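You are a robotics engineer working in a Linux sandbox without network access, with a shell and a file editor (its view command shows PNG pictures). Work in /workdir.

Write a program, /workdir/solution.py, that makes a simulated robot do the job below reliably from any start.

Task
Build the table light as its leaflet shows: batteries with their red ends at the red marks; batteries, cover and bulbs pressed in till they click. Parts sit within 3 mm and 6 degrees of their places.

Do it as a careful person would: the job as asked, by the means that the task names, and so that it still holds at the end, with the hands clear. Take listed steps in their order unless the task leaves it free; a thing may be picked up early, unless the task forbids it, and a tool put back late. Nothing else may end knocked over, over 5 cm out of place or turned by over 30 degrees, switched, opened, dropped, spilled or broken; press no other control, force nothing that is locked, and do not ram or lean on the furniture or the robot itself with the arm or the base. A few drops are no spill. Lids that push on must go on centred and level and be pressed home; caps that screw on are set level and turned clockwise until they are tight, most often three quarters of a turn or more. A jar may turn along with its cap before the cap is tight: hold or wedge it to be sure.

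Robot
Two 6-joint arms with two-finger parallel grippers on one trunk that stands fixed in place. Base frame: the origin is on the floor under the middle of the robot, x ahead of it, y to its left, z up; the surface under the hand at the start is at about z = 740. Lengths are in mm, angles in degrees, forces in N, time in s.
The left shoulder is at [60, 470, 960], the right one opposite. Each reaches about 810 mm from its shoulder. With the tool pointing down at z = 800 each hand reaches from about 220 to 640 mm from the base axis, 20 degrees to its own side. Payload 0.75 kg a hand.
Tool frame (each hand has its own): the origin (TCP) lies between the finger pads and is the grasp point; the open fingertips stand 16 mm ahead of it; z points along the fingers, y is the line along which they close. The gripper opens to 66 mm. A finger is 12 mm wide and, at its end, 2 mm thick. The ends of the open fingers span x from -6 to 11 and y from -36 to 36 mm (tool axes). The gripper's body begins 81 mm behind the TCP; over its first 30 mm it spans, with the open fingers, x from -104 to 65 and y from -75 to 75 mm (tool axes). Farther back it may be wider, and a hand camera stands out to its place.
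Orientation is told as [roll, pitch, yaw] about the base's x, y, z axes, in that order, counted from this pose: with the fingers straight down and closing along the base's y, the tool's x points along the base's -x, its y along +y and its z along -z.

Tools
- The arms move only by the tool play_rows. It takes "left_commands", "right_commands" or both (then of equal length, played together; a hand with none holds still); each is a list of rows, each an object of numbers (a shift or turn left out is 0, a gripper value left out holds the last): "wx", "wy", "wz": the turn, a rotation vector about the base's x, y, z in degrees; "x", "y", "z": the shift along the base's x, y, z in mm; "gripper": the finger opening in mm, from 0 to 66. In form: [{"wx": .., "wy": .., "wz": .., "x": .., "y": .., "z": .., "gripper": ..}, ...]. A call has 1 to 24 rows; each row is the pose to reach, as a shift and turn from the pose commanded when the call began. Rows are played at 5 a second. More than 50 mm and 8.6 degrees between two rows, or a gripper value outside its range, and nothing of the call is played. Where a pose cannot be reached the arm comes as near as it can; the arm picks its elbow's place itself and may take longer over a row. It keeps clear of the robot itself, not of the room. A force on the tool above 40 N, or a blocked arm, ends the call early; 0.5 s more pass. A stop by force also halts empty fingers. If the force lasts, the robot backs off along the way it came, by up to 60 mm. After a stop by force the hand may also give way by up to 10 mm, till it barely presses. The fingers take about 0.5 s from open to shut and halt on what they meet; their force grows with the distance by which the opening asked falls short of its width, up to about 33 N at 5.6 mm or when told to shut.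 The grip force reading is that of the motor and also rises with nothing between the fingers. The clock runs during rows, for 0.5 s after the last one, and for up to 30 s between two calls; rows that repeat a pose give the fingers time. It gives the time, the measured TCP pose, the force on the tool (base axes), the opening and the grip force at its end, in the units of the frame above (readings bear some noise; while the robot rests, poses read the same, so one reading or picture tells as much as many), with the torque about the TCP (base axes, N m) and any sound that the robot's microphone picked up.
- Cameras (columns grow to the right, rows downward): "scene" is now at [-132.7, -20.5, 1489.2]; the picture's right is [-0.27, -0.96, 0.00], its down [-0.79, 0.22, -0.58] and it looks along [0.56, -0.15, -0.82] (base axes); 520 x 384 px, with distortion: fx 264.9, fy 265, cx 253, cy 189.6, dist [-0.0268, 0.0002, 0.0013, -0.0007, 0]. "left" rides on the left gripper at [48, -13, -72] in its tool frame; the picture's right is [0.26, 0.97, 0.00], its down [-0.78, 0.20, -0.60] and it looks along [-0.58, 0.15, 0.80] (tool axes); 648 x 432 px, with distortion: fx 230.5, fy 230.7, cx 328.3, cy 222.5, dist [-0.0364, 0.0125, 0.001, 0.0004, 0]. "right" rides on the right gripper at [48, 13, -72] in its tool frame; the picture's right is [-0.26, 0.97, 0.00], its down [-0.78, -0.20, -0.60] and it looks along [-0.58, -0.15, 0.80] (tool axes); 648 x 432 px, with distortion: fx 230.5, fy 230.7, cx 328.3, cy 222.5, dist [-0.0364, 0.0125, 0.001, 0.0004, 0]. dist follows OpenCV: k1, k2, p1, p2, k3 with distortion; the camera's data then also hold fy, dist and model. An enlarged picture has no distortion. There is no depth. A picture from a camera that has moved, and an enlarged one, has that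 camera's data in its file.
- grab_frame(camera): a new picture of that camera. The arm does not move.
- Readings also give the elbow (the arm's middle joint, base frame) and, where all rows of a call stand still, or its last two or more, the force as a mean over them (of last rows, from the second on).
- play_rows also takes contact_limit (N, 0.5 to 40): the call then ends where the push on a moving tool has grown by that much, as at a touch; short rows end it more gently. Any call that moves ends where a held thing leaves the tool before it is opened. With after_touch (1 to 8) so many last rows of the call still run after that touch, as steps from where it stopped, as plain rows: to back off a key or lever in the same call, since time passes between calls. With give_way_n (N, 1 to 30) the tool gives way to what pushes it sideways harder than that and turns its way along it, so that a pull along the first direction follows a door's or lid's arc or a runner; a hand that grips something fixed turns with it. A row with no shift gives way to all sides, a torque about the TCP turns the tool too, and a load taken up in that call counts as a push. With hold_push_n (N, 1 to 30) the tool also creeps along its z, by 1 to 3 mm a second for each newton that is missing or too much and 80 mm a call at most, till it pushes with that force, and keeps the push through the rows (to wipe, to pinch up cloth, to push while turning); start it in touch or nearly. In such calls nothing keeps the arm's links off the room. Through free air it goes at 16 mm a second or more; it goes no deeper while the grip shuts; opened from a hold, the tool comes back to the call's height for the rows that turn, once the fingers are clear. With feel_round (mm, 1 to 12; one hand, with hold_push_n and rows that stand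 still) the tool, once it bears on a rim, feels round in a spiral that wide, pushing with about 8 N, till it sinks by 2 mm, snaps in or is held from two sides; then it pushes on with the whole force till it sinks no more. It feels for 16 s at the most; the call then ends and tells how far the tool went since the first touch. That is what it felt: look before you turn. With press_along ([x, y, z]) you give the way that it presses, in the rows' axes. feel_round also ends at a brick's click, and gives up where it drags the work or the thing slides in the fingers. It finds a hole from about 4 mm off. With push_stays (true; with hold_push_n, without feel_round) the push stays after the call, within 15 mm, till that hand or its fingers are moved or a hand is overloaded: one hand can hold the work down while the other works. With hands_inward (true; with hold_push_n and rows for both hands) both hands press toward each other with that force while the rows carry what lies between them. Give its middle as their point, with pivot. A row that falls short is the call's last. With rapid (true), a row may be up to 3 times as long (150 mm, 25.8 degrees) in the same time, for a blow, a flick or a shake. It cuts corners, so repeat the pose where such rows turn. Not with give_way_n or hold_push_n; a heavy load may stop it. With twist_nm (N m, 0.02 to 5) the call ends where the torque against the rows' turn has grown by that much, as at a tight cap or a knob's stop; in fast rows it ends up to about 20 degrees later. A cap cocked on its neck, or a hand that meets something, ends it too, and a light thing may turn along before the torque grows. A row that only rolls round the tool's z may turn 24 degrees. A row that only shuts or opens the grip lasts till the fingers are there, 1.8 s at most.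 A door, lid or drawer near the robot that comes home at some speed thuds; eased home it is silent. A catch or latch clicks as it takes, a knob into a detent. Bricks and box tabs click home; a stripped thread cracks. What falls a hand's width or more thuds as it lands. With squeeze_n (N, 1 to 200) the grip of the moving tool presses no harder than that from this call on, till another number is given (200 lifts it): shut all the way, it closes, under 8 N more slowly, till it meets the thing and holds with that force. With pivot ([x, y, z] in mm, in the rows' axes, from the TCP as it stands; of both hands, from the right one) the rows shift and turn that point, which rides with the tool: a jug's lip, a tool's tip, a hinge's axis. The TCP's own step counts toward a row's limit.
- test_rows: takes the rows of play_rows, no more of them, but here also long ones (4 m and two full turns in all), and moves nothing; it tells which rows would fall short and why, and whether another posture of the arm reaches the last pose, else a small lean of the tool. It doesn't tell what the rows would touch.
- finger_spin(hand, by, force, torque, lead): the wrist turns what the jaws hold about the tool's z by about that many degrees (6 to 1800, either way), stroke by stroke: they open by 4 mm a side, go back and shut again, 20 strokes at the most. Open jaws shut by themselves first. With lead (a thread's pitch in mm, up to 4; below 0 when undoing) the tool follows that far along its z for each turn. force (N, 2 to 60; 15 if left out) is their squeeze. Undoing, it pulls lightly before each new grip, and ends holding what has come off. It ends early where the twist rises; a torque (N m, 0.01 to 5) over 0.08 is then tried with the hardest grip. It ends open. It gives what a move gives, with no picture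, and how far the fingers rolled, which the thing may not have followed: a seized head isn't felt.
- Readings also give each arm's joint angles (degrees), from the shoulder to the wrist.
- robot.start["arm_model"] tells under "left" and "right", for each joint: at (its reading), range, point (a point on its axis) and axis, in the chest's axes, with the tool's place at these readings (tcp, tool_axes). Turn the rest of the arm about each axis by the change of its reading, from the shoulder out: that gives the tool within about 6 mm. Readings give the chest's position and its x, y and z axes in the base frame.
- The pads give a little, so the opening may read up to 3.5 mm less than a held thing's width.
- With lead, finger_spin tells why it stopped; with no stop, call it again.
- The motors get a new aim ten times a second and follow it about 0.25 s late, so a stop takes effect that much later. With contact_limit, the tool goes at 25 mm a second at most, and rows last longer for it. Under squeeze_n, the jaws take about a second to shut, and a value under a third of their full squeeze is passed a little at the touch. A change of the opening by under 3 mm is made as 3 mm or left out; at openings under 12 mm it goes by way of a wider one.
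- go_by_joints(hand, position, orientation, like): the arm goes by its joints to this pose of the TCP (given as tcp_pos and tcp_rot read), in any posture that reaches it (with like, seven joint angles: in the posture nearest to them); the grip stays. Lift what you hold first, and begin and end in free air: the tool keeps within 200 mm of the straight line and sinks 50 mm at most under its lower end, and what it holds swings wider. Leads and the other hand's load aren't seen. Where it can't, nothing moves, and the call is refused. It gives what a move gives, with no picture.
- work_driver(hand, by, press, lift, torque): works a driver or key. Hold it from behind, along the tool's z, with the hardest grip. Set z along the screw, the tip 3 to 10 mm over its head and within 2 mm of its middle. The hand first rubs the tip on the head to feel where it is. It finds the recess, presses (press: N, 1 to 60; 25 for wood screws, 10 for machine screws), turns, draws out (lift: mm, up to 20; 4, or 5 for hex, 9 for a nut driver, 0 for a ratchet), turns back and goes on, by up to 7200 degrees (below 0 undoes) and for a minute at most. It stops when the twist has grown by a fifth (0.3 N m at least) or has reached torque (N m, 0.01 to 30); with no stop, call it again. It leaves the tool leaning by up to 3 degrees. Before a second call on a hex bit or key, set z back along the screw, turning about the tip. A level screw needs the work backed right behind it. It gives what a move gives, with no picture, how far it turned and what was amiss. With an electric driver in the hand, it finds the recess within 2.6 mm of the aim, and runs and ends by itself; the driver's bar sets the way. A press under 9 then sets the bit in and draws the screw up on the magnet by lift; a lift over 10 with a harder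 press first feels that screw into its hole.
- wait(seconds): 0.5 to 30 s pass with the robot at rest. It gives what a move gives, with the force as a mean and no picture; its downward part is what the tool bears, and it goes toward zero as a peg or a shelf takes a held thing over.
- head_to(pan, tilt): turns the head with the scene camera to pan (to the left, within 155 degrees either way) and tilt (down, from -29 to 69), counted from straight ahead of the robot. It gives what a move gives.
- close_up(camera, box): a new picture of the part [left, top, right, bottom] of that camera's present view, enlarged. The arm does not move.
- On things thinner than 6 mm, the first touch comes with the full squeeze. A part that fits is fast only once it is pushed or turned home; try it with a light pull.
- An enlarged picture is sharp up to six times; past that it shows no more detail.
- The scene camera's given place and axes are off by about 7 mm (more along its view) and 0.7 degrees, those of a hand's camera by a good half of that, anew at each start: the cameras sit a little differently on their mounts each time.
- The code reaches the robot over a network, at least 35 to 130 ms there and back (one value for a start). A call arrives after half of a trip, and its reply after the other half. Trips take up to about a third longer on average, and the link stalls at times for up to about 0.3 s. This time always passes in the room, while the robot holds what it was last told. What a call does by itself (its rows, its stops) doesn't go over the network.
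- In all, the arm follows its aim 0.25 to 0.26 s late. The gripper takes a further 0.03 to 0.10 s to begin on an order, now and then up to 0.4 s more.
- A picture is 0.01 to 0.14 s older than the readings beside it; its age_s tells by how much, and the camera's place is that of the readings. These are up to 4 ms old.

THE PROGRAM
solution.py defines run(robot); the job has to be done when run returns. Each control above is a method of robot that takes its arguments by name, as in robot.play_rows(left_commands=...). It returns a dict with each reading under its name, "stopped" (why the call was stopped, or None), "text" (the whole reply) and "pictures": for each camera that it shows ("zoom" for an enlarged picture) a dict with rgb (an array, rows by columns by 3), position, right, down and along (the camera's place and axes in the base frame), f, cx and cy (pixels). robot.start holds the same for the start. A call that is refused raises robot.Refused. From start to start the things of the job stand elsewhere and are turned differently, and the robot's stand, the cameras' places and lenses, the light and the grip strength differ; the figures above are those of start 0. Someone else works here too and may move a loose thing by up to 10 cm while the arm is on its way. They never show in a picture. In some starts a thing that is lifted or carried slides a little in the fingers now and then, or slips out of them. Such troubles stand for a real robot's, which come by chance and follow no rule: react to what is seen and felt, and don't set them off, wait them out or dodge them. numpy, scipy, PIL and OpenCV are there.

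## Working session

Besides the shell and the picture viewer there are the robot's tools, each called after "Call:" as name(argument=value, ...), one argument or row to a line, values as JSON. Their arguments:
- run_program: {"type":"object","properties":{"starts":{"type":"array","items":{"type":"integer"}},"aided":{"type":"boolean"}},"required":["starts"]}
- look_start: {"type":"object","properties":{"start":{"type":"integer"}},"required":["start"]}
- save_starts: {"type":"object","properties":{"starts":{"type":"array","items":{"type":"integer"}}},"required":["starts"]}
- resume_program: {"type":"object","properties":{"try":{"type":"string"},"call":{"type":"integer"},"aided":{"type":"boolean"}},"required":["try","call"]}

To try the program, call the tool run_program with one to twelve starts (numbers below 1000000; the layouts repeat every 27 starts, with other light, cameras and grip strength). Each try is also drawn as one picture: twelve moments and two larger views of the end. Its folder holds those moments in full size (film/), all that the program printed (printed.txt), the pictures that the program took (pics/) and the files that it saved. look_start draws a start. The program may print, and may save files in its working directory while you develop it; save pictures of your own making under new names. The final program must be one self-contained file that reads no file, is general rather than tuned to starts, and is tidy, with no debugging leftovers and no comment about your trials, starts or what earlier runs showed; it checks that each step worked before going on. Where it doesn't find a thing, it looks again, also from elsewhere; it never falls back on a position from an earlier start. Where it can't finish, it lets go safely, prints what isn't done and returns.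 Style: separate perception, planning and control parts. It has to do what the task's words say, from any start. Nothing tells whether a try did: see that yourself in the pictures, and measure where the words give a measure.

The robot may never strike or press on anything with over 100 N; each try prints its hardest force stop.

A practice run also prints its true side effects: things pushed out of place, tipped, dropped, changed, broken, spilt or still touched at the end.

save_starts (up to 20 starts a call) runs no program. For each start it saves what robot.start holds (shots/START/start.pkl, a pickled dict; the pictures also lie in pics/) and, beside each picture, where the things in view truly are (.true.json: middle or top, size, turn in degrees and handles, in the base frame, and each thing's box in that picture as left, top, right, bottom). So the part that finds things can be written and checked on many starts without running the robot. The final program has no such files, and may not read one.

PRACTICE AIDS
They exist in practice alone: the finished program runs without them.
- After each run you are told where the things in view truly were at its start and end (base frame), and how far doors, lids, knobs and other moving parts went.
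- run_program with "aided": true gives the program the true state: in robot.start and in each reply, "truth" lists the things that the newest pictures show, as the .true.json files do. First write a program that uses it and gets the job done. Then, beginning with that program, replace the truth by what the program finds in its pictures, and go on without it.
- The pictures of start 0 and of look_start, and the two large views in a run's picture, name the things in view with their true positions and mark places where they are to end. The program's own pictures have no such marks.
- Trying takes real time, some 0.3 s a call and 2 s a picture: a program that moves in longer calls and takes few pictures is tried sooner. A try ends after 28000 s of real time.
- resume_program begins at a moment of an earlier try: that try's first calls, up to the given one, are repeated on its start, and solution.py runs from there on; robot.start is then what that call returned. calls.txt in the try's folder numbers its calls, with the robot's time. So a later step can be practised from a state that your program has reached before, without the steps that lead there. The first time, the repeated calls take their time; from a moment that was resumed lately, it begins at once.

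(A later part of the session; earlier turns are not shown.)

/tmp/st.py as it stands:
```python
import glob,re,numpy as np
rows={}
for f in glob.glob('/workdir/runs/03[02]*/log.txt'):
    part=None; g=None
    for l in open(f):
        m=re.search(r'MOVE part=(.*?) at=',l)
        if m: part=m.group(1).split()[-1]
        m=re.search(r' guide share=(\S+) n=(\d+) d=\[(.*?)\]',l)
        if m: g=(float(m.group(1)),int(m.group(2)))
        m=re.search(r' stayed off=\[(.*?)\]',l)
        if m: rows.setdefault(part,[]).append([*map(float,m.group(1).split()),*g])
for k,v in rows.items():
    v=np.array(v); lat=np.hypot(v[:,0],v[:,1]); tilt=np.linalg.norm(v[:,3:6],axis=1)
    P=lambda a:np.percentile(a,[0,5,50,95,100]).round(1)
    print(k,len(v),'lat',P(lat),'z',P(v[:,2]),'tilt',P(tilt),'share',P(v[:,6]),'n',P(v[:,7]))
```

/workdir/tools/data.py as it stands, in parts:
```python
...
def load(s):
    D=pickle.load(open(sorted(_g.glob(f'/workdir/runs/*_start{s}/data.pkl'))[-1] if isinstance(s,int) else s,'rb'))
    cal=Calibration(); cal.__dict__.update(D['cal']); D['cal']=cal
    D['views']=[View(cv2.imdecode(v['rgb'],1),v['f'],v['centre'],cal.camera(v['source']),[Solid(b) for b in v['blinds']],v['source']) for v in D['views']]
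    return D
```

```bash
cd /workdir; cat src/p_build.py src/o_carry.py
```

```text
# ======================================================================================
# Control, part 5: the job
# ======================================================================================

MOST_FUTILE_MOVES = 14  # in a row, without one more seat filled


class Builder:
    """Works through the leaflet's steps."""

    def __init__(self, robot):
        self.crew = Crew(robot)
        self.scout = Scout(self.crew)
        self.steps, self.planner, self.bench = [], None, None

    def prepare(self):
        self.steps = self.scout.survey()
        self.bench = self.scout.bench
        self.planner = Planner(self.crew.arms, self.bench, self.steps)

    def build(self):
        """Works on the first step that is not done, and looks the work over as each step ends."""
        least, futile, upset = len(self.bench.seats), 0, False
        while futile < MOST_FUTILE_MOVES:
            seats = next(filter(None, ([seat for seat in step if seat.part is None] for step in self.steps)), None)
            if seats is None:
                return
            checkpoint(self)  #D
            try:
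                if upset:
                    self.start_afresh()
                self.work_on(seats)
                if all(seat.part for seat in seats):
                    self.scout.look_over()
                upset = False
            except Trouble as trouble:
                print(trouble)
                note('TROUBLE', why='UPSET ' + str(trouble))  #D
                futile, upset = futile + 3, True
            left = sum(seat.part is None for seat in self.bench.seats)
            least, futile = min(least, left), (futile + 1) * (left >= least)
        raise Trouble("too many attempts")

    def start_afresh(self):
        """Empties the hands and maps the bench anew."""
        for arm in self.crew.arms:
            self.crew.retire(arm, self.bench)
        self.scout.take_stock()

    def work_on(self, seats):
        """Makes one move toward filling the seats, or recovers from its failure."""
        carry = Carry(self.crew, self.planner, self.choose(seats))
        move = carry.move  #D
        note('MOVE', part=move.part.name, at=move.part.centre.round(), arm=move.arm.hand, cost=move.cost, to=move.spot.T[:3, 3].round(), seat=bool(move.spot.seat))  #D
        try:
            carry.pick()
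        except Trouble as trouble:
            if not carry.holding:
                return self.recover(carry, trouble)
        self.deliver(carry)
        self.crew.back_off(carry.arm)

    def choose(self, seats):
        """The next move; where there is none, the bench is looked over and rearranged for one."""
        planner = self.planner
        self.place_base()
        for looks_left in (2, 1, 0):
            move = seats[0].name != "bulb" and planner.securing_move()
            move = move or planner.next_move(seats) or planner.next_move(seats, leeway=2.5)
            if not move and self.move_base(planner.best_drag(1.0, urgent=seats)):
                move = planner.next_move(seats)
            move = move or next(filter(None, map(planner.clearing_move, planner.in_the_way(seats))), None)
            if move:
                return move
            if looks_left:
                self.scout.take_stock()
                self.place_base()
        raise Trouble(f"no way is found to bring a {seats[0].name} to its place")

    def deliver(self, carry):
        """Puts a held part where it is to go, or else where it can wait."""
        spot, searches, shifted_base = carry.move.spot, 2, False
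        for _ in range(10):
            try:
                if shifted_base:
                    self.scout.look_over()
                    if spot.guide not in self.bench.sight_blockers():
                        raise Trouble(f"the {spot.guide.name} is gone")
                return Placing(carry, spot).carry_out()
            except Trouble as trouble:
                if not carry.holding:
                    return self.recover(carry, trouble)
                print(trouble)
                note('TROUBLE', why=str(trouble))  #D
                self.crew.back_off(carry.arm)
                if not isinstance(trouble, Misfit):
                    carry.arm.misses.append(carry.aimed)
                shifted_base = isinstance(trouble, Lost) and spot.seat is not None and searches > 0
                searches -= shifted_base
                if not shifted_base:
                    held = carry.arm, carry.part, carry.grip
                    spot = (isinstance(trouble, Misfit) and self.planner.seat_for(*held)
                            or self.planner.rest_for(*held, but=spot) or carry.origin)
        raise Trouble(f"{carry.part.name}: it cannot be put down")

    def recover(self, carry, trouble):
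        """Frees the empty hand, and finds out what has become of its part."""
        print(trouble)
        note('TROUBLE', why=str(trouble))  #D
        arm = carry.arm
        if arm.load is not None:
            carry.part.T, arm.load = arm.tool @ carry.hold, None
        self.crew.back_off(arm)
        if self.bench.is_seated(carry.part):
            return
        if not isinstance(trouble, Lost):
            arm.misses.append(carry.aimed)
        if isinstance(trouble, Blocked) or not isinstance(trouble, Lost) and self.scout.finds(carry.part):
            self.scout.look_over()
        else:
            self.scout.seek(carry.part)

    def place_base(self):
        """Draws the base to where the arms can work on it, unless it has been found fit there."""
        for _ in range(4):
            if self.planner.base_is_settled() or not self.move_base(self.planner.best_drag(4.0)):
                return

    def move_base(self, plan):
        """Drags the base by the plan and finds it again; tells whether there was a plan."""
        if plan is None:
            return False
        arm, grip, path = plan
        try:
            self.drag(arm, grip, path)
        except Trouble as trouble:
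            print(trouble)
            note('TROUBLE', why=str(trouble))  #D
            arm.misses.append(path[0] @ grip.T)
            arm.set_opening(grip.width + 10)
            self.crew.back_off(arm)
        self.scout.look_over()
        return True

    def drag(self, arm, grip, path):
        crew, bench, opening = self.crew, self.bench, grip.width + 10
        crew.travel(arm, arm.posture_for(shifted(path[0] @ grip.T, HOVER * UP)), bench.obstacles(), FULL_OPENING)
        view = crew.eyes.from_hand(arm, apply(bench.base.T, bench.base.corners), 0.55)
        seen = gauge_guide(bench.base, view, bench.parts)
        note('dragfrom', view, [Thing('base', bench.base.shape, seen.T)], share=seen.share, d=twist_between(bench.base.T, seen.T), at=flat_place(path[0]), to=flat_place(path[-1]))  #D
        if seen.share < 0.6:
            raise Lost("base: not found where it was")
        sag = take_hold(arm, seen.T @ grip.T, grip, opening)
        level = shifted(path, (seen.T[2, 3] - TABLE_Z) * UP) @ grip.T
        arm.follow(list(arm.posture_for(level[2::2])), speed=18)
        note('dragged', off=twist_between(level[-1], arm.tool), f=arm.force, w=arm.width)  #D
        arm.relax(sag)
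        bench.move_base(arm.tool @ inv(grip.T))
        arm.set_opening(opening)
        arm.glide(shifted(arm.tool, HOVER * UP), 9, sag)

    def finish(self):
        """Lets go of what is still held, clears the hands and tells what is not done."""
        if self.bench:
            for arm in self.crew.arms:
                try:
                    self.crew.retire(arm, self.bench)
                except Trouble as trouble:
                    print(f"The {arm.hand} hand could not be parked: {trouble}")
        open_seats = [seat.name for step in self.steps for seat in step if seat.part is None]
        open_seats += [f"the click of a {seat.name}" for step in self.steps for seat in step if seat.mute]
        if not self.steps or open_seats:
            print("Not done:", ", ".join(open_seats) or "the whole light")
        else:
            print("The light is built.")


def run(robot):
    builder = Builder(robot)
    try:
        builder.prepare()
        builder.build()
    except Exception as fault:
        print("Stopped:", fault)
        import traceback; traceback.print_exc() if not isinstance(fault, Trouble) else None  #D
    builder.finish()


# ======================================================================================
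# Control, part 3: picking parts up
# ======================================================================================


class Lost(Trouble):
    """A thing is not where it should be."""


class Blocked(Trouble):
    """A hand cannot get to a part."""


def centred(hold, nominal):
    """A part's pose in the tool frame once the pads have drawn it to their middle and squared it."""
    error = twist_between(nominal, hold, PADS) * [1, 0, 1, 0.3, 1, 0.3]
    error[[3, 5]] = error[[3, 5]].clip(-1.5, 1.5)
    return twist_pose(error, PADS) @ nominal


def take_hold(arm, tool, grip, opening):
    """Lowers the open hand from above to the tool pose and grips. Gives the joints' sag, and
    leaves the hand open and above again if that fails."""
    up = way_in(tool)
    arm.glide(shifted(tool, 31 * up), opening=opening)
    sag = arm.sag
    arm.close_in(PADS, apply(tool, PADS) + 21 * up, 1.3, up)
    repeats = sum(np.linalg.norm(miss[:3, 3] - tool[:3, 3]) < 15 for miss in arm.misses)
    slack = 3.5 + min(repeats, 2)  # what holds the fingers up time and again is likely to be the ground
    blocked = arm.come_down(PADS, apply(tool, PADS), 1.1, up) > slack
    if not blocked:
        arm.set_opening(0, squeeze_n=grip.squeeze)
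    note('grip', miss=twist_between(tool, arm.tool), width=arm.width, f=arm.force, ff=arm.reply[arm.hand + '_finger_force'])  #D
    if blocked or not grip.width - 5 < arm.width < grip.width + 3:
        arm.set_opening(opening, squeeze_n=FULL_SQUEEZE)
        arm.glide(shifted(tool, HOVER * up), 9, sag)
        raise Blocked("the fingers met something on the way down") if blocked else Trouble("the grip missed")
    return sag


class Carry:
    """One part in one hand, from its pick to its release."""

    def __init__(self, crew, planner, move):
        self.crew, self.planner, self.bench, self.move = crew, planner, planner.bench, move
        self.part, self.arm = move.part, move.arm
        self.hold, self.origin = None, None  # the part's pose in the tool frame; the spot it was taken from
        self.aimed = move.tool  # the tool's last goal

    @property
    def holding(self):
        return self.arm.load is not None and self.arm.width > self.move.grip.width - 6

    @property
    def grip(self):
        """The grip as it has turned out."""
        return Grip(inv(self.hold), self.move.grip.width, self.move.grip.squeeze, 0.0)

    def view(self, margin, least=0.3, also=()):
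        """A view from the hand of the part, with so many mm round it, and of further points."""
        points = self.part.centre + (self.part.reach + margin) * directions(30)
        return self.crew.eyes.from_hand(self.arm, np.vstack([points, *also]), least)

    def inspect(self):
        """Measures the part from close by and suits the move to that; gives by how much higher than
        on the map the hand sees it."""
        part, bench, failed = self.part, self.bench, []
        for _ in range(4):
            move = self.move
            self.crew.travel(self.arm, self.planner.look_posture(move, failed), bench.obstacles(), FULL_OPENING)
            view = self.view(14)
            T0 = part.T  #D
            if not gauge_loose(part, view, bench, lenient=part.credit >= FOUND_AGAIN):
                if failed:
                    raise Lost(f"{part.name}: not found where it was")
                failed.append(self.arm.q)
                continue
            rival = part.name == "stem" and abs(part.T[2, 2]) < 0.7 and likelier_stem(part, view, bench)
            if rival:
                bench.parts[bench.parts.index(part)] = rival
                raise Blocked("stem: it is of another length")
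            gauge_ground(part, view, bench)
            over = bench.settle(part, view.eye)
            self.move = self.planner.revised(move)
            if self.move is None:
                raise Blocked(f"{part.name}: out of reach where it is")
            note('inspect', d=twist_between(T0, part.T, part.centre), over=over, grip=rotvec(TOOL_DOWN @ self.move.grip.T[:3, :3]), w=self.move.grip.width, open=self.move.opening, cost=self.move.cost)  #D
            self.arm = self.move.arm
            if self.arm is move.arm and np.linalg.norm(twist_between(move.tool, self.move.tool)[3:]) < 28:
                break
        return over

    def pick(self):
        over = self.inspect()
        arm, part, move = self.arm, self.part, self.move
        self.aimed = shifted(move.tool, over * UP + self.planner.easing(move))
        self.origin, up = Spot(part.T), way_in(move.tool)
        note('eased', by=self.aimed[:2, 3] - move.tool[:2, 3]) if (self.aimed[:2, 3] != move.tool[:2, 3]).any() else None  #D
        self.crew.travel(arm, arm.posture_for(shifted(self.aimed, HOVER * up)), self.bench.obstacles(), move.opening)
        sag = self.take(shifted(part.T, over * UP), self.aimed, move.opening)
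        arm.glide(shifted(arm.tool, HOVER * up), 9, sag)
        self.look()

    def take(self, T, tool, opening):
        """Grips the part, which is at T, with the tool at that pose; gives the joints' sag."""
        arm, part, grip = self.arm, self.part, self.move.grip
        sag = take_hold(arm, tool, grip, opening)
        met = inv(arm.tool) @ T
        self.hold = centred(met, like(part.shape, inv(grip.T), met))
        arm.load = apply(self.hold, part.corners)
        return sag

    def look(self, least=0.3, also=()):
        """Measures how the part sits in the hand, in a view that shows further points too; gives that."""
        arm, part = self.arm, self.part
        part.T = arm.tool @ self.hold
        if not self.holding:
            raise Lost(f"{part.name}: it slipped out of the fingers")
        view = self.view(6, least, also)
        fit = gauge_held(part, view, arm.tool, self.bench.sight_blockers(but=part))
        note('held', view, [Thing(part.name, part.shape, fit.T)], share=fit.share, n=fit.count, d=twist_between(self.hold, inv(arm.tool) @ fit.T, PADS), w=arm.width)  #D
        if fit.share > 0.45:
            self.hold = inv(arm.tool) @ fit.T
        part.T, arm.load = arm.tool @ self.hold, apply(self.hold, part.corners)
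        return view


# ======================================================================================
# Control, part 4: putting parts in place
# ======================================================================================

HOME = 2.1  # how far over its place a part may be seen when it is down
BOTTOM = 1.0  # a part that gets lower than this over its place has sunk past its click
ENTERING_PUSHES = ((3.0, 0.0), (7.0, 0.0), (5.0, 3.0))  # newtons, and mm of stirring
SEATING_PUSHES = (3.0, 8.0, 15.0)
CLICK_PUSHES = (0.2, 0.45, 0.66)  # as shares of the fingers' squeeze: beyond that a part slides
TOP_PUSHES = (8.0, 20.0, 29.0)
TOP_OPENINGS = {"battery": 6.0, "cover": 12.0, "bulb": 6.0}
# Where a part is aimed in each attempt, in mm along the camera's sight and across it.
AIMS = [(0, 0), (0, 0), (1.3, 0), (-1.3, 0), (0, 1.3), (0, -1.3)]


class Misfit(Trouble):
    """A part does not belong in the seat in which it is tried."""


class Placing:
    """The putting of a held part on a spot."""

    def __init__(self, carry, spot):
        self.carry, self.spot, self.arm, self.part, self.bench = carry, spot, carry.arm, carry.part, carry.bench
        self.target = None  # the spot's pose as the hand's camera shows it
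        self.sag = None  # the joints' sag before the part touches anything
        self.inside = spot.entry - 3  # the height over the target below which the part is in its guide
        self.silences = 0  # how often a press on the part's top has brought no click
        self.release, self.arm.clicked = FULL_OPENING, False

    @property
    def clicked(self):
        return self.spot.clicks and self.arm.clicked

    @property
    def may_belong_higher(self):
        """Whether a seat of a higher rank is free for the part, which then may catch at that height."""
        seat = self.spot.seat
        return seat is not None and any(other.rank > seat.rank for other in self.bench.free_seats(self.part))

    @property
    def lead(self):
        """The point of the part that has to find its way in, in the tool frame."""
        upright = isinstance(self.part.shape, Turned) and abs(self.part.T[2, 2]) > 0.9
        return apply(self.carry.hold, np.zeros(3) if upright else self.part.middle)

    def tool_over(self, height):
        """The tool's pose when the part is so high over the target."""
        return shifted(self.target, height * UP) @ inv(self.carry.hold)

    def goal(self, height):
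        return apply(self.tool_over(height), self.lead)

    @property
    def off(self):
        """How far the lead is from where it is to end."""
        return apply(self.arm.tool, self.lead) - self.goal(0)

    def is_within(self, height):
        """Whether the part is in its guide, and lower over the target than that."""
        return self.off[2] < height and np.hypot(*self.off[:2]) < 8

    def carry_out(self):
        self.bring_over()
        if self.spot.guide:
            self.insert()
        else:
            self.lay_down()

    def look(self, guide_may_hide=False):
        """Measures both the part in the hand and the spot."""
        spot = self.spot
        if spot.guide:
            least = 0.3 if spot.guide.name == "stem" else 0.55
            self.sight(self.carry.look(least, spot.T[:3, 3] + 32 * directions(20)), guide_may_hide)
        else:
            self.carry.look()
            self.target = like(self.part.shape, spot.T, self.part.T)

    def sight(self, view, guide_may_hide):
        """Sets the target by how the view shows the guide; the map of the base follows that."""
        bench, spot, guide = self.bench, self.spot, self.spot.guide
        seen = gauge_guide(guide, view, bench.sight_blockers(but=guide))
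        note('guide', view, [Thing(guide.name, guide.shape, seen.T), self.part], bench.sight_blockers(but=guide), share=seen.share, n=seen.count, d=twist_between(guide.T, seen.T, spot.T[:3, 3]))  #D
        if not (guide_may_hide and seen.count < (75 if "shade" in self.part.name else 55)):
            if seen.share < 0.5 or seen.count < 20:
                raise Lost(f"{guide.name}: not found where it was")
            self.target = seen.T @ spot.local
            if guide is bench.base:
                bench.move_base(seen.T)
            elif spot.seat:
                bench.move_base(shifted(bench.base.T, apply(seen.T, guide.middle) - guide.centre))
        self.target = like(self.part.shape, self.target, self.part.T)

    def bring_over(self):
        """Carries the part to above the spot, anew if either turns out to have shifted."""
        arm, part, carry = self.arm, self.part, self.carry
        for _ in range(3):
            plan = carry.planner.put_pose(arm, part, self.spot, carry.grip)
            if plan is None:
                raise Trouble(f"{part.name}: it cannot be put there as it sits in the fingers")
            carry.aimed, self.release = plan
            above = arm.posture_for(shifted(carry.aimed, self.spot.hover * UP))
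            carry.crew.travel(arm, above, self.bench.obstacles(but=part))
            self.look()
            if np.linalg.norm(twist_between(carry.aimed, self.tool_over(0))) < 14:
                return
        raise Trouble(f"{part.name}: it keeps shifting")

    def lay_down(self):
        arm = self.arm
        arm.glide(self.tool_over(12))
        self.sag = arm.sag
        arm.close_in(self.lead, self.goal(0), 3.0)
        arm.press(arm.aim, self.lead, 2.0)
        arm.relax(self.sag)
        self.part.T = arm.tool @ self.carry.hold
        self.bench.settle(self.part)
        self.let_go(self.spot.hover)

    def insert(self):
        """Puts the part into its guide and lets go of it there. A click counts, whatever follows it."""
        part, seat = self.part, self.spot.seat
        try:
            self.work_in()
        except Trouble:
            if not self.clicked:
                raise
        if self.clicked:
            self.bench.seat(part, seat)
            return self.let_go(self.spot.hover)
        self.let_go(self.spot.hover)
        self.confirm()
        if seat:
            self.bench.seat(part, seat, mute=seat.clicks)

    def work_in(self):
        for aim in AIMS:
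            self.line_up(*aim)
            if self.go_in():
                return
            self.lift_out()
            self.look()
        raise Trouble(f"{self.part.name}: it does not go in")

    def line_up(self, along, across):
        """Turns the part as it has to be on its way down to just over the spot, and moves the target
        aside by so many mm along the camera's sight and across it."""
        arm, part = self.arm, self.part
        arm.glide(self.tool_over(self.spot.clear + 13))
        self.look()
        for height in (9, 6):
            held = arm.tool @ self.carry.hold
            self.target = like(part.shape, self.target, held)
            if np.linalg.norm(twist_between(held, self.target)[3:]) > min(1.5, 55 / part.reach):
                arm.glide(self.tool_over(self.spot.clear + height))
        sight = unit((self.target[:3, 3] - apply(arm.tool, arm.mount[:3, 3])) * [1, 1, 0])
        self.target, self.sag = shifted(self.target, along * sight + across * np.cross(UP, sight)), arm.sag

    def go_in(self):
        """One attempt from just over the guide; tells whether the part is to stay as it ends."""
        arm, part, spot, carry = self.arm, self.part, self.spot, self.carry
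        over = arm.close_in(self.lead, self.goal(spot.entry + 2), spot.tolerance)
        note('lined', miss=twist_between(self.target, arm.tool @ carry.hold), f=arm.force, q=arm.q)  #D
        if over > 8 and self.may_belong_higher:
            self.bench.rule_out(part, spot.seat)
            self.lift_out()
            raise Misfit(f"{part.name}: it does not come down here, so it is tried elsewhere")
        hold, lowest = carry.hold, self.push_in()
        arm.relax(self.sag)
        if self.clicked:
            return True
        slid = max(-self.off[2], 0.0)
        carry.hold = inv(arm.tool) @ shifted(arm.tool @ hold, slid * UP)
        self.look(guide_may_hide=True)
        note('seated', off=twist_between(self.target, part.T), home=self.is_within(HOME), f=arm.force, slid=slid, lowest=lowest)  #D
        if not spot.clicks:
            return self.is_within(HOME)
        bottomed = lowest < BOTTOM and slid < 2 and self.is_within(BOTTOM)
        if not (bottomed and self.bench.has_choice(part, spot.seat)):
            if not self.is_within(self.inside):
                return False
            grasp, spot_held = arm.tool, apply(inv(hold), PADS)
            pressed = self.push_on_top()
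            if self.clicked:
                return True
            carry.take(part.T, shifted(grasp, apply(part.T, spot_held) - apply(grasp, PADS)), self.release)
            self.look(guide_may_hide=True)
            note('retaken', off=twist_between(self.target, part.T), pressed=pressed)  #D
            self.silences += pressed
            down = BOTTOM if part.name != "bulb" else 1.5 if self.silences < 2 else 2 * HOME
            if not (pressed and self.is_within(down)):
                return False
        if part.refusals[spot.seat.rank] >= MOST_REFUSALS:
            return True
        part.refusals[spot.seat.rank] += 1
        self.lift_out()
        raise Misfit(f"{part.name}: no click here, so it is tried elsewhere")

    def push_in(self):
        """Sets the part on its guide with a light push and, if it enters, presses it home: till it
        is down or, if it is to click, till it clicks or slides in the fingers. Gives how low over
        the target it got before the last and hardest push."""
        arm, spot = self.arm, self.spot
        arm.creep(self.lead, self.goal(spot.entry - 2))
        touch = arm.aim
        for newtons, stir in ENTERING_PUSHES:
            arm.press(touch, self.lead, newtons, stir)
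            note('enter', N=newtons, miss=twist_between(self.target, arm.tool @ self.carry.hold), f=arm.force, click=int(self.clicked))  #D
            if self.off[2] < self.inside or self.clicked:
                break
        else:
            if self.part.name == "bulb" and self.off[2] < spot.entry + 4.5:  # the rim is felt higher than it is seen
                self.inside = max(self.inside, min(self.off[2] - 4, spot.entry - 1.3))
            return self.off[2]
        touch, heights = arm.lowered(touch, spot.entry - 2 - 2 * spot.clicks), [self.off[2]]
        with suppress(Trouble):
            for newtons in arm.squeeze * np.array(CLICK_PUSHES) if spot.clicks else SEATING_PUSHES:
                if self.clicked:
                    break
                arm.press(touch, self.lead, newtons)
                note('press', N=newtons, miss=twist_between(self.target, arm.tool @ self.carry.hold), f=arm.force, click=int(self.clicked), w=arm.width)  #D
                heights.append(self.off[2])
                if heights[-1] < (-1.0 if spot.clicks else 1.3):
                    break
        return min(heights[:3])

    def push_on_top(self):
        """Lets go of the part and presses on its top till it clicks, as the pads' friction alone
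        may be too weak for that. Tells whether the fingers stayed on it; without a click, makes
        sure that the part is still there."""
        arm, part, opening = self.arm, self.part, TOP_OPENINGS[self.part.name]
        centre = part.centre  #D
        self.let_go(part.top[2] + 10 - apply(arm.tool, FINGER_END.corners)[:, 2].min())
        gauge_loose(part, self.carry.view(14), self.bench)
        above, (tool, point) = arm.tool, self.carry.planner.press_pose(arm, part, opening)
        note('topfrom', d=part.centre - centre, point=point, turn=twist_between(arm.tool, tool)[3:], z=tool[:3, 2])  #D
        arm.glide(shifted(tool, 10 * UP), opening=opening)
        goal, stays = apply(tool, point), True
        arm.come_down(point, goal, 0.8)
        touch, height = arm.aim, arm.tool[2, 3]
        with suppress(Trouble):
            for newtons in TOP_PUSHES:
                if stays and not self.clicked:
                    arm.press(arm.lowered(touch, height - arm.tool[2, 3]), point, newtons)
                    off = apply(arm.tool, point) - goal
                    stays = off[2] > -9 and np.hypot(*off[:2]) < 6
                    note('top', N=newtons, off=off, f=arm.force, click=int(self.clicked), w=arm.width)  #D
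        with suppress(Trouble):
            arm.relax(self.sag)
        arm.set_opening(opening + 8)
        arm.glide(shifted(arm.tool, 8 * UP), 8, self.sag)
        if not self.clicked:
            arm.glide(above, opening=self.release)
            if not gauge_loose(part, self.carry.view(14), self.bench):
                raise Lost(f"{part.name}: it gave way under the fingers")
        return stays

    def lift_out(self):
        """Lifts the part out of its guide; one that might catch on the way up goes aside first."""
        arm, spot = self.arm, self.spot
        if self.may_belong_higher and self.off[2] < spot.entry + 5:
            arm.glide(shifted(arm.tool, (spot.entry + 5 - self.off[2]) * UP), 7, self.sag)
            tools = shifted(arm.tool, 7 * about(2, np.arange(0, 360, 45))[:, 0])
            room = arm_gaps(arm, arm.posture_for(tools), arm.width, self.bench.obstacles(but=self.part))
            arm.glide(tools[room.min(axis=1).argmax()], 7, self.sag)
        arm.glide(shifted(arm.tool, (spot.hover - self.off[2]) * UP), 7, self.sag)

    def let_go(self, height):
        arm = self.arm
        arm.set_opening(self.release, squeeze_n=FULL_SQUEEZE)
        arm.load = None
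        arm.glide(shifted(arm.tool, height * way_in(arm.tool)), 8, self.sag)

    def confirm(self):
        """Looks whether the part has stayed where it was put."""
        part = self.part
        part.T = like(part.shape, self.spot.T, part.T)
        view = self.carry.view(25, 0.5)
        if not gauge_loose(part, view, self.bench):
            raise Lost(f"{part.name}: it did not stay where it was put")
        self.sight(view, guide_may_hide=True)
        off = twist_between(like(part.shape, self.target, part.T), part.T)
        note('stayed', off=off)  #D
        if np.hypot(*off[:2]) > 8 or off[2] > 4 or np.linalg.norm(off[3:]) > 6:
            raise Trouble(f"{part.name}: it sits askew")
        part.T = like(part.shape, self.spot.T, part.T)
```

```bash
cd /workdir; ls runs/043_start219 runs/043_start219/film; W=375 python3 tools/show.py 043_219 187 190 200 236 252 291 331; ls runs/043_start219/dbg | tail -30 | tr '\n' ' '
```

```text
runs/043_start219:
calls.txt
dbg
film
film.png
log.txt
pics
printed.txt
solution.py

runs/043_start219/film:
00_0s.png
01_35s.png
02_79s.png
03_107s.png
04_145s.png
05_181s.png
06_244s.png
07_304s.png
08_396s.png
09_421s.png
10_429s.png
11_438s.png
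0219_held.pkl 0220_guide.pkl 0235_held.pkl 0236_guide.pkl 0239_loose.pkl 0252_loose.pkl 0268_held.pkl 0269_guide.pkl 0272_held.pkl 0273_guide.pkl 0275_held.pkl 0276_guide.pkl 0290_held.pkl 0291_guide.pkl 0294_held.pkl 0295_guide.pkl 0297_held.pkl 0298_guide.pkl 0311_held.pkl 0312_guide.pkl 0315_loose.pkl 0331_loose.pkl calls.pkl data.pkl state_118.pkl state_156.pkl state_363.pkl state_393.pkl state_423.pkl state_49.pkl 
```

View /workdir/v/a.png

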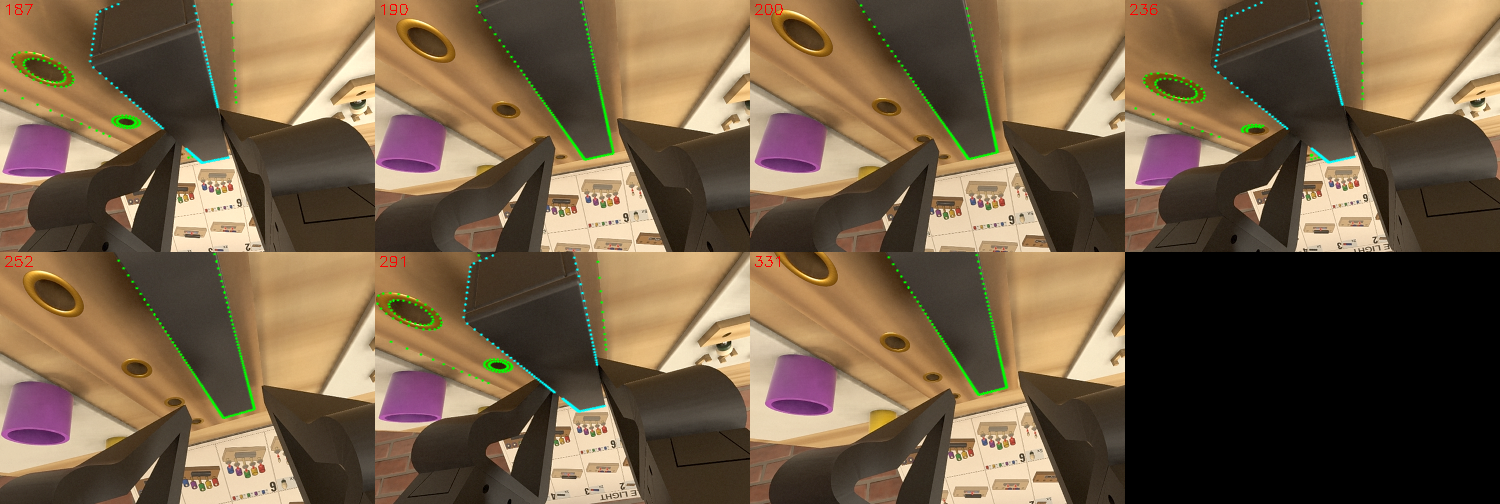

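View /workdir/runs/043_start219/film.png

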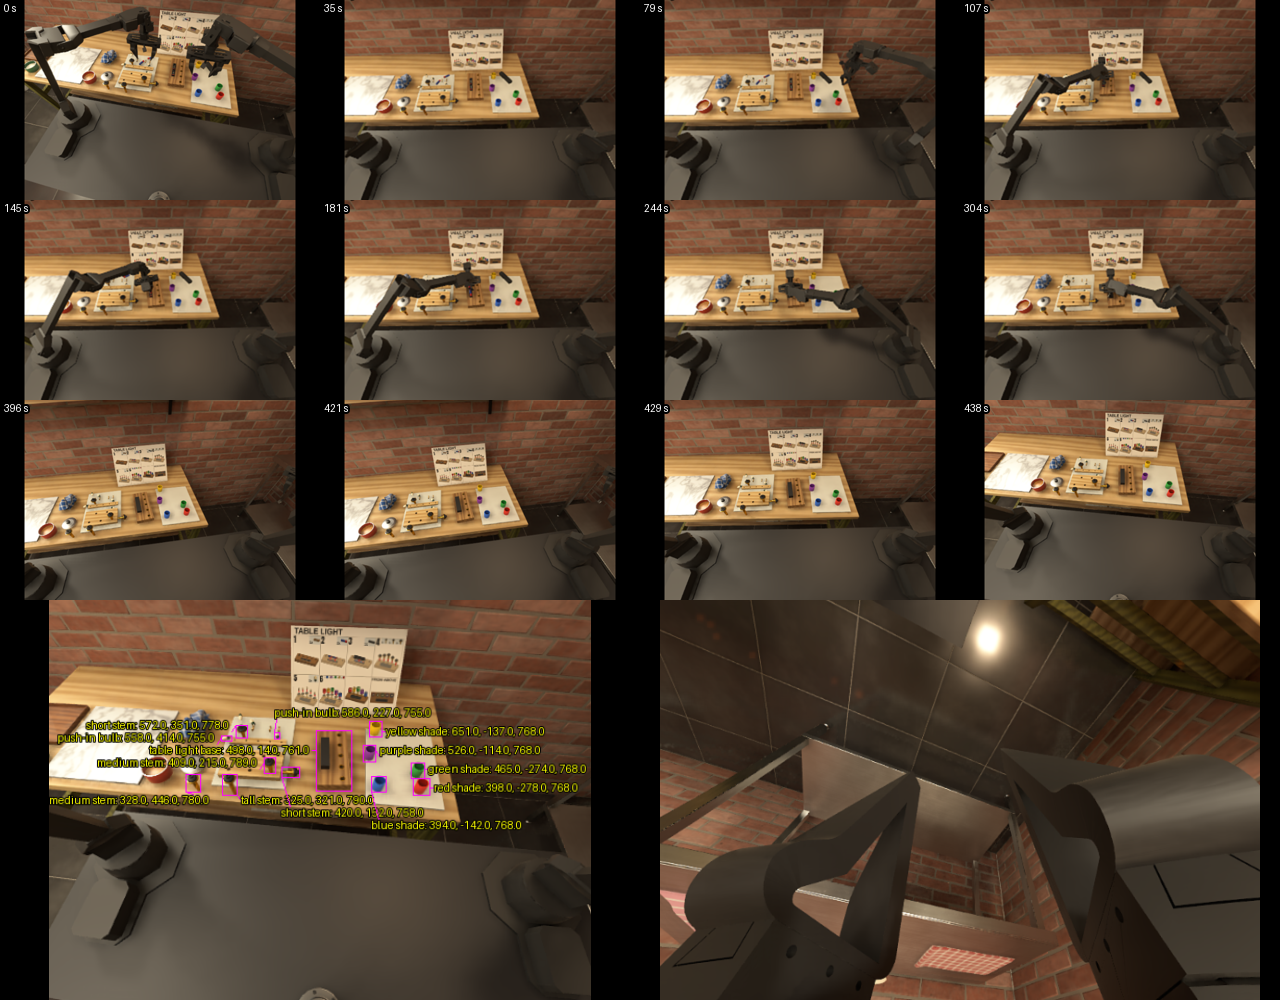

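```bash
cd /workdir; cat > /tmp/t1.py <<'E'
import pickle,sys,numpy as np
calls=pickle.load(open('/workdir/runs/%s/dbg/calls.pkl'%sys.argv[1],'rb'))
names=sys.argv[2].split(',')
last={}
for i,c in enumerate(calls):
    r=c[-1] if isinstance(c,(tuple,list)) else c
    if i==0: print(type(c), [type(x) for x in c] if isinstance(c,(tuple,list)) else list(c)[:30])
    tr=None
    for x in (c if isinstance(c,(tuple,list)) else [c]):
        if isinstance(x,dict) and x.get('truth'): tr=x['truth']
    if not tr: continue
    for t in tr:
        n=t.get('name','')
        if any(k in n for k in names):
            s=str({k:v for k,v in t.items() if k not in('box','name','size')})
            if last.get(n)!=s: print(i,n,s[:170]); last[n]=s
E
python3 /tmp/t1.py 043_start219 cover,base | cut -c1-200 | head -70
```

```text
Traceback (most recent call last):
  File "/tmp/t1.py", line 7, in <module>
    if i==0: print(type(c), [type(x) for x in c] if isinstance(c,(tuple,list)) else list(c)[:30])
                                                                                    ~~~~^^^
TypeError: 'int' object is not iterable
```

```bash
cd /workdir; cat exp/dog.py; cat tools/calls.py; cat tools/st.py
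```

```text
import os,pickle,io,time as _time
_N=dict(n=0,calls=0,t=0.)
np.set_printoptions(precision=2,suppress=True,linewidth=250)
def _fmt(v):
    if isinstance(v,np.ndarray): return '['+' '.join(f'{x:.1f}'.replace('.0','') if abs(x)>20 else f'{x:.1f}' for x in v.ravel())+']'
    return f'{v:.2f}' if isinstance(v,(float,np.floating)) else str(v)
def _pack(o):
    f=io.BytesIO(); names={id(v):k for k,v in globals().items() if isinstance(v,(type,Thing,Blocks,Turned)) and getattr(v,'__module__',__name__)==Thing.__module__}
    names.update({id(v):f'STEMS[{k}]' for k,v in STEMS.items()}); names.update({id(v):f'SHADES["{k}"]' for k,v in SHADES.items()})
    class P(pickle.Pickler):
        def persistent_id(s,x):
            if isinstance(x,_Rec): return '_N["robot"]'
            return names.get(id(x))
        def reducer_override(s,x):
            if type(x) is View: return View,(x.rgb,x.f,x.centre,x.T,x.blinds,x.source)
            return NotImplemented
    P(f).dump(o); return f.getvalue()
def _unpack(fn):
    class U(pickle.Unpickler):
        def persistent_load(s,k): return eval(k,globals())
    return U(open(fn,'rb')).load()
def note(tag,view=None,things=(),others=(),**d):
    _N['n']+=1; n=_N['n']
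    if tag=='TROUBLE' and 'no click here' not in d['why']:
        _N['bad']=_N.get('bad',0)+1
        if _N['bad']>MAXBAD: open('log.txt','a').write(f"GIVE UP {d}\n"); raise KeyboardInterrupt('too many troubles')
    if tag[0]=='~':
        with open('dbg/data.pkl','ab') as f: pickle.dump((n,tag,d),f)
        return
    with open('log.txt','a') as f: print(f"{n} c{_N['calls']} {_N['t']:.0f}s {tag} "+' '.join(f'{k}={_fmt(v)}' for k,v in d.items() if not isinstance(v,str) or v),file=f)
    if view is not None: open(f'dbg/{n:04d}_{tag}.pkl','wb').write(_pack(dict(view=view,things=list(things),others=list(others),d=d)))
def checkpoint(b): open(f"dbg/state_{_N['calls']}.pkl",'wb').write(_pack(b))
class _Rec:
    def __init__(s,r): s._r=r; s.start=r.start; s.Refused=r.Refused
    def __getattr__(s,k):
        f=getattr(s._r,k)
        def g(**a):
            r=f(**a); _N['calls']+=1; _N['t']=r.get('time',_N['t'])
            with open('dbg/calls.pkl','ab') as h: pickle.dump((_N['calls'],k,a,{x:y for x,y in r.items() if x!='pictures'}),h)
            if r.get('stopped'): note('STOP',why=r['stopped'],text=r['text'])
            return r
        return g
_run=run
def run(robot):
    import signal,threading,sys; os.makedirs('dbg',exist_ok=True)
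    def boom(*a): raise TimeoutError('watchdog')
    try: signal.signal(signal.SIGALRM,boom); signal.alarm(LIMIT)
    except Exception as e: print('no alarm',e)
    def die(): print('watchdog kill'); sys.stdout.flush(); os._exit(3)
    t=threading.Timer(LIMIT+30,die); t.daemon=True; t.start(); _N['robot']=robot=_Rec(robot)
    try:
        if RESUME:
            b=_unpack(RESUME); _N['calls']=int(RESUME.split('_')[-1][:-4]); resume(b)
        else: _run(robot)
    except KeyboardInterrupt as e: print(e)
    finally: t.cancel(); signal.alarm(0)
def resume(b):
    if not hasattr(b,'bench'):
        b.bench=b.scout.bench; b.planner.base_weighed=None
        for a in b.crew.arms: a.misses=[]; a.astray=False
        for s in b.bench.seats: s.tolerance=.9 if 'shade' in s.name else .45
    for t in [*b.bench.parts,b.bench.base]:
        t.__dict__.setdefault('refusals',Counter())
    for s in b.bench.seats: s.rank=s.on.shape.length if s.name=='bulb' else 0
    for s in b.bench.seats: s.__dict__.setdefault('mute',False)
    b.scout.marks=[]; b.bench.__dict__.setdefault('outskirts',0); b.bench.__dict__.setdefault('backdrop',np.zeros((0,3)))
    b.planner.approaches=approaches(b.steps)
    for a in b.crew.arms: a.clicked=False
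    try: b.build()
    except Trouble as t: print('Stopped',t)
    b.finish()
"""calls.py RUN C0 C1 HAND: readings per call"""
import pickle,sys,numpy as np
def calls(run):
    a,b=run.split('_'); out={}
    with open(f'/workdir/runs/{a}_start{b}/dbg/calls.pkl','rb') as f:
        while True:
            try: n,k,args,r=pickle.load(f); out[n]=(k,args,r)
            except EOFError: return out
if __name__=='__main__':
    c=calls(sys.argv[1]); h=sys.argv[4]
    for n in range(int(sys.argv[2]),int(sys.argv[3])+1):
        k,a,r=c[n]
        t=' '.join(f"{x['name'][:12]}{np.round(x.get('middle'),0)}" for x in r.get('truth',[]) if x.get('middle') is not None and len(sys.argv)>5 and any(w in x['name'] for w in sys.argv[5:]))
        print(n,k[:6],len(a.get(h+'_commands',[])),r.get(h+'_tcp_pos'),r.get(h+'_ft_force'),r.get(h+'_width'),r.get('heard',''),t)
exec(open('/workdir/tools/show.py').read().replace("__name__=='__main__'","False"))
def state(r,n):
    b=unpack(f'{rundir(r)}/dbg/state_{n}.pkl'); b.planner.approaches=approaches(b.steps); b.bench.__dict__.setdefault('outskirts',0)
    return b
```

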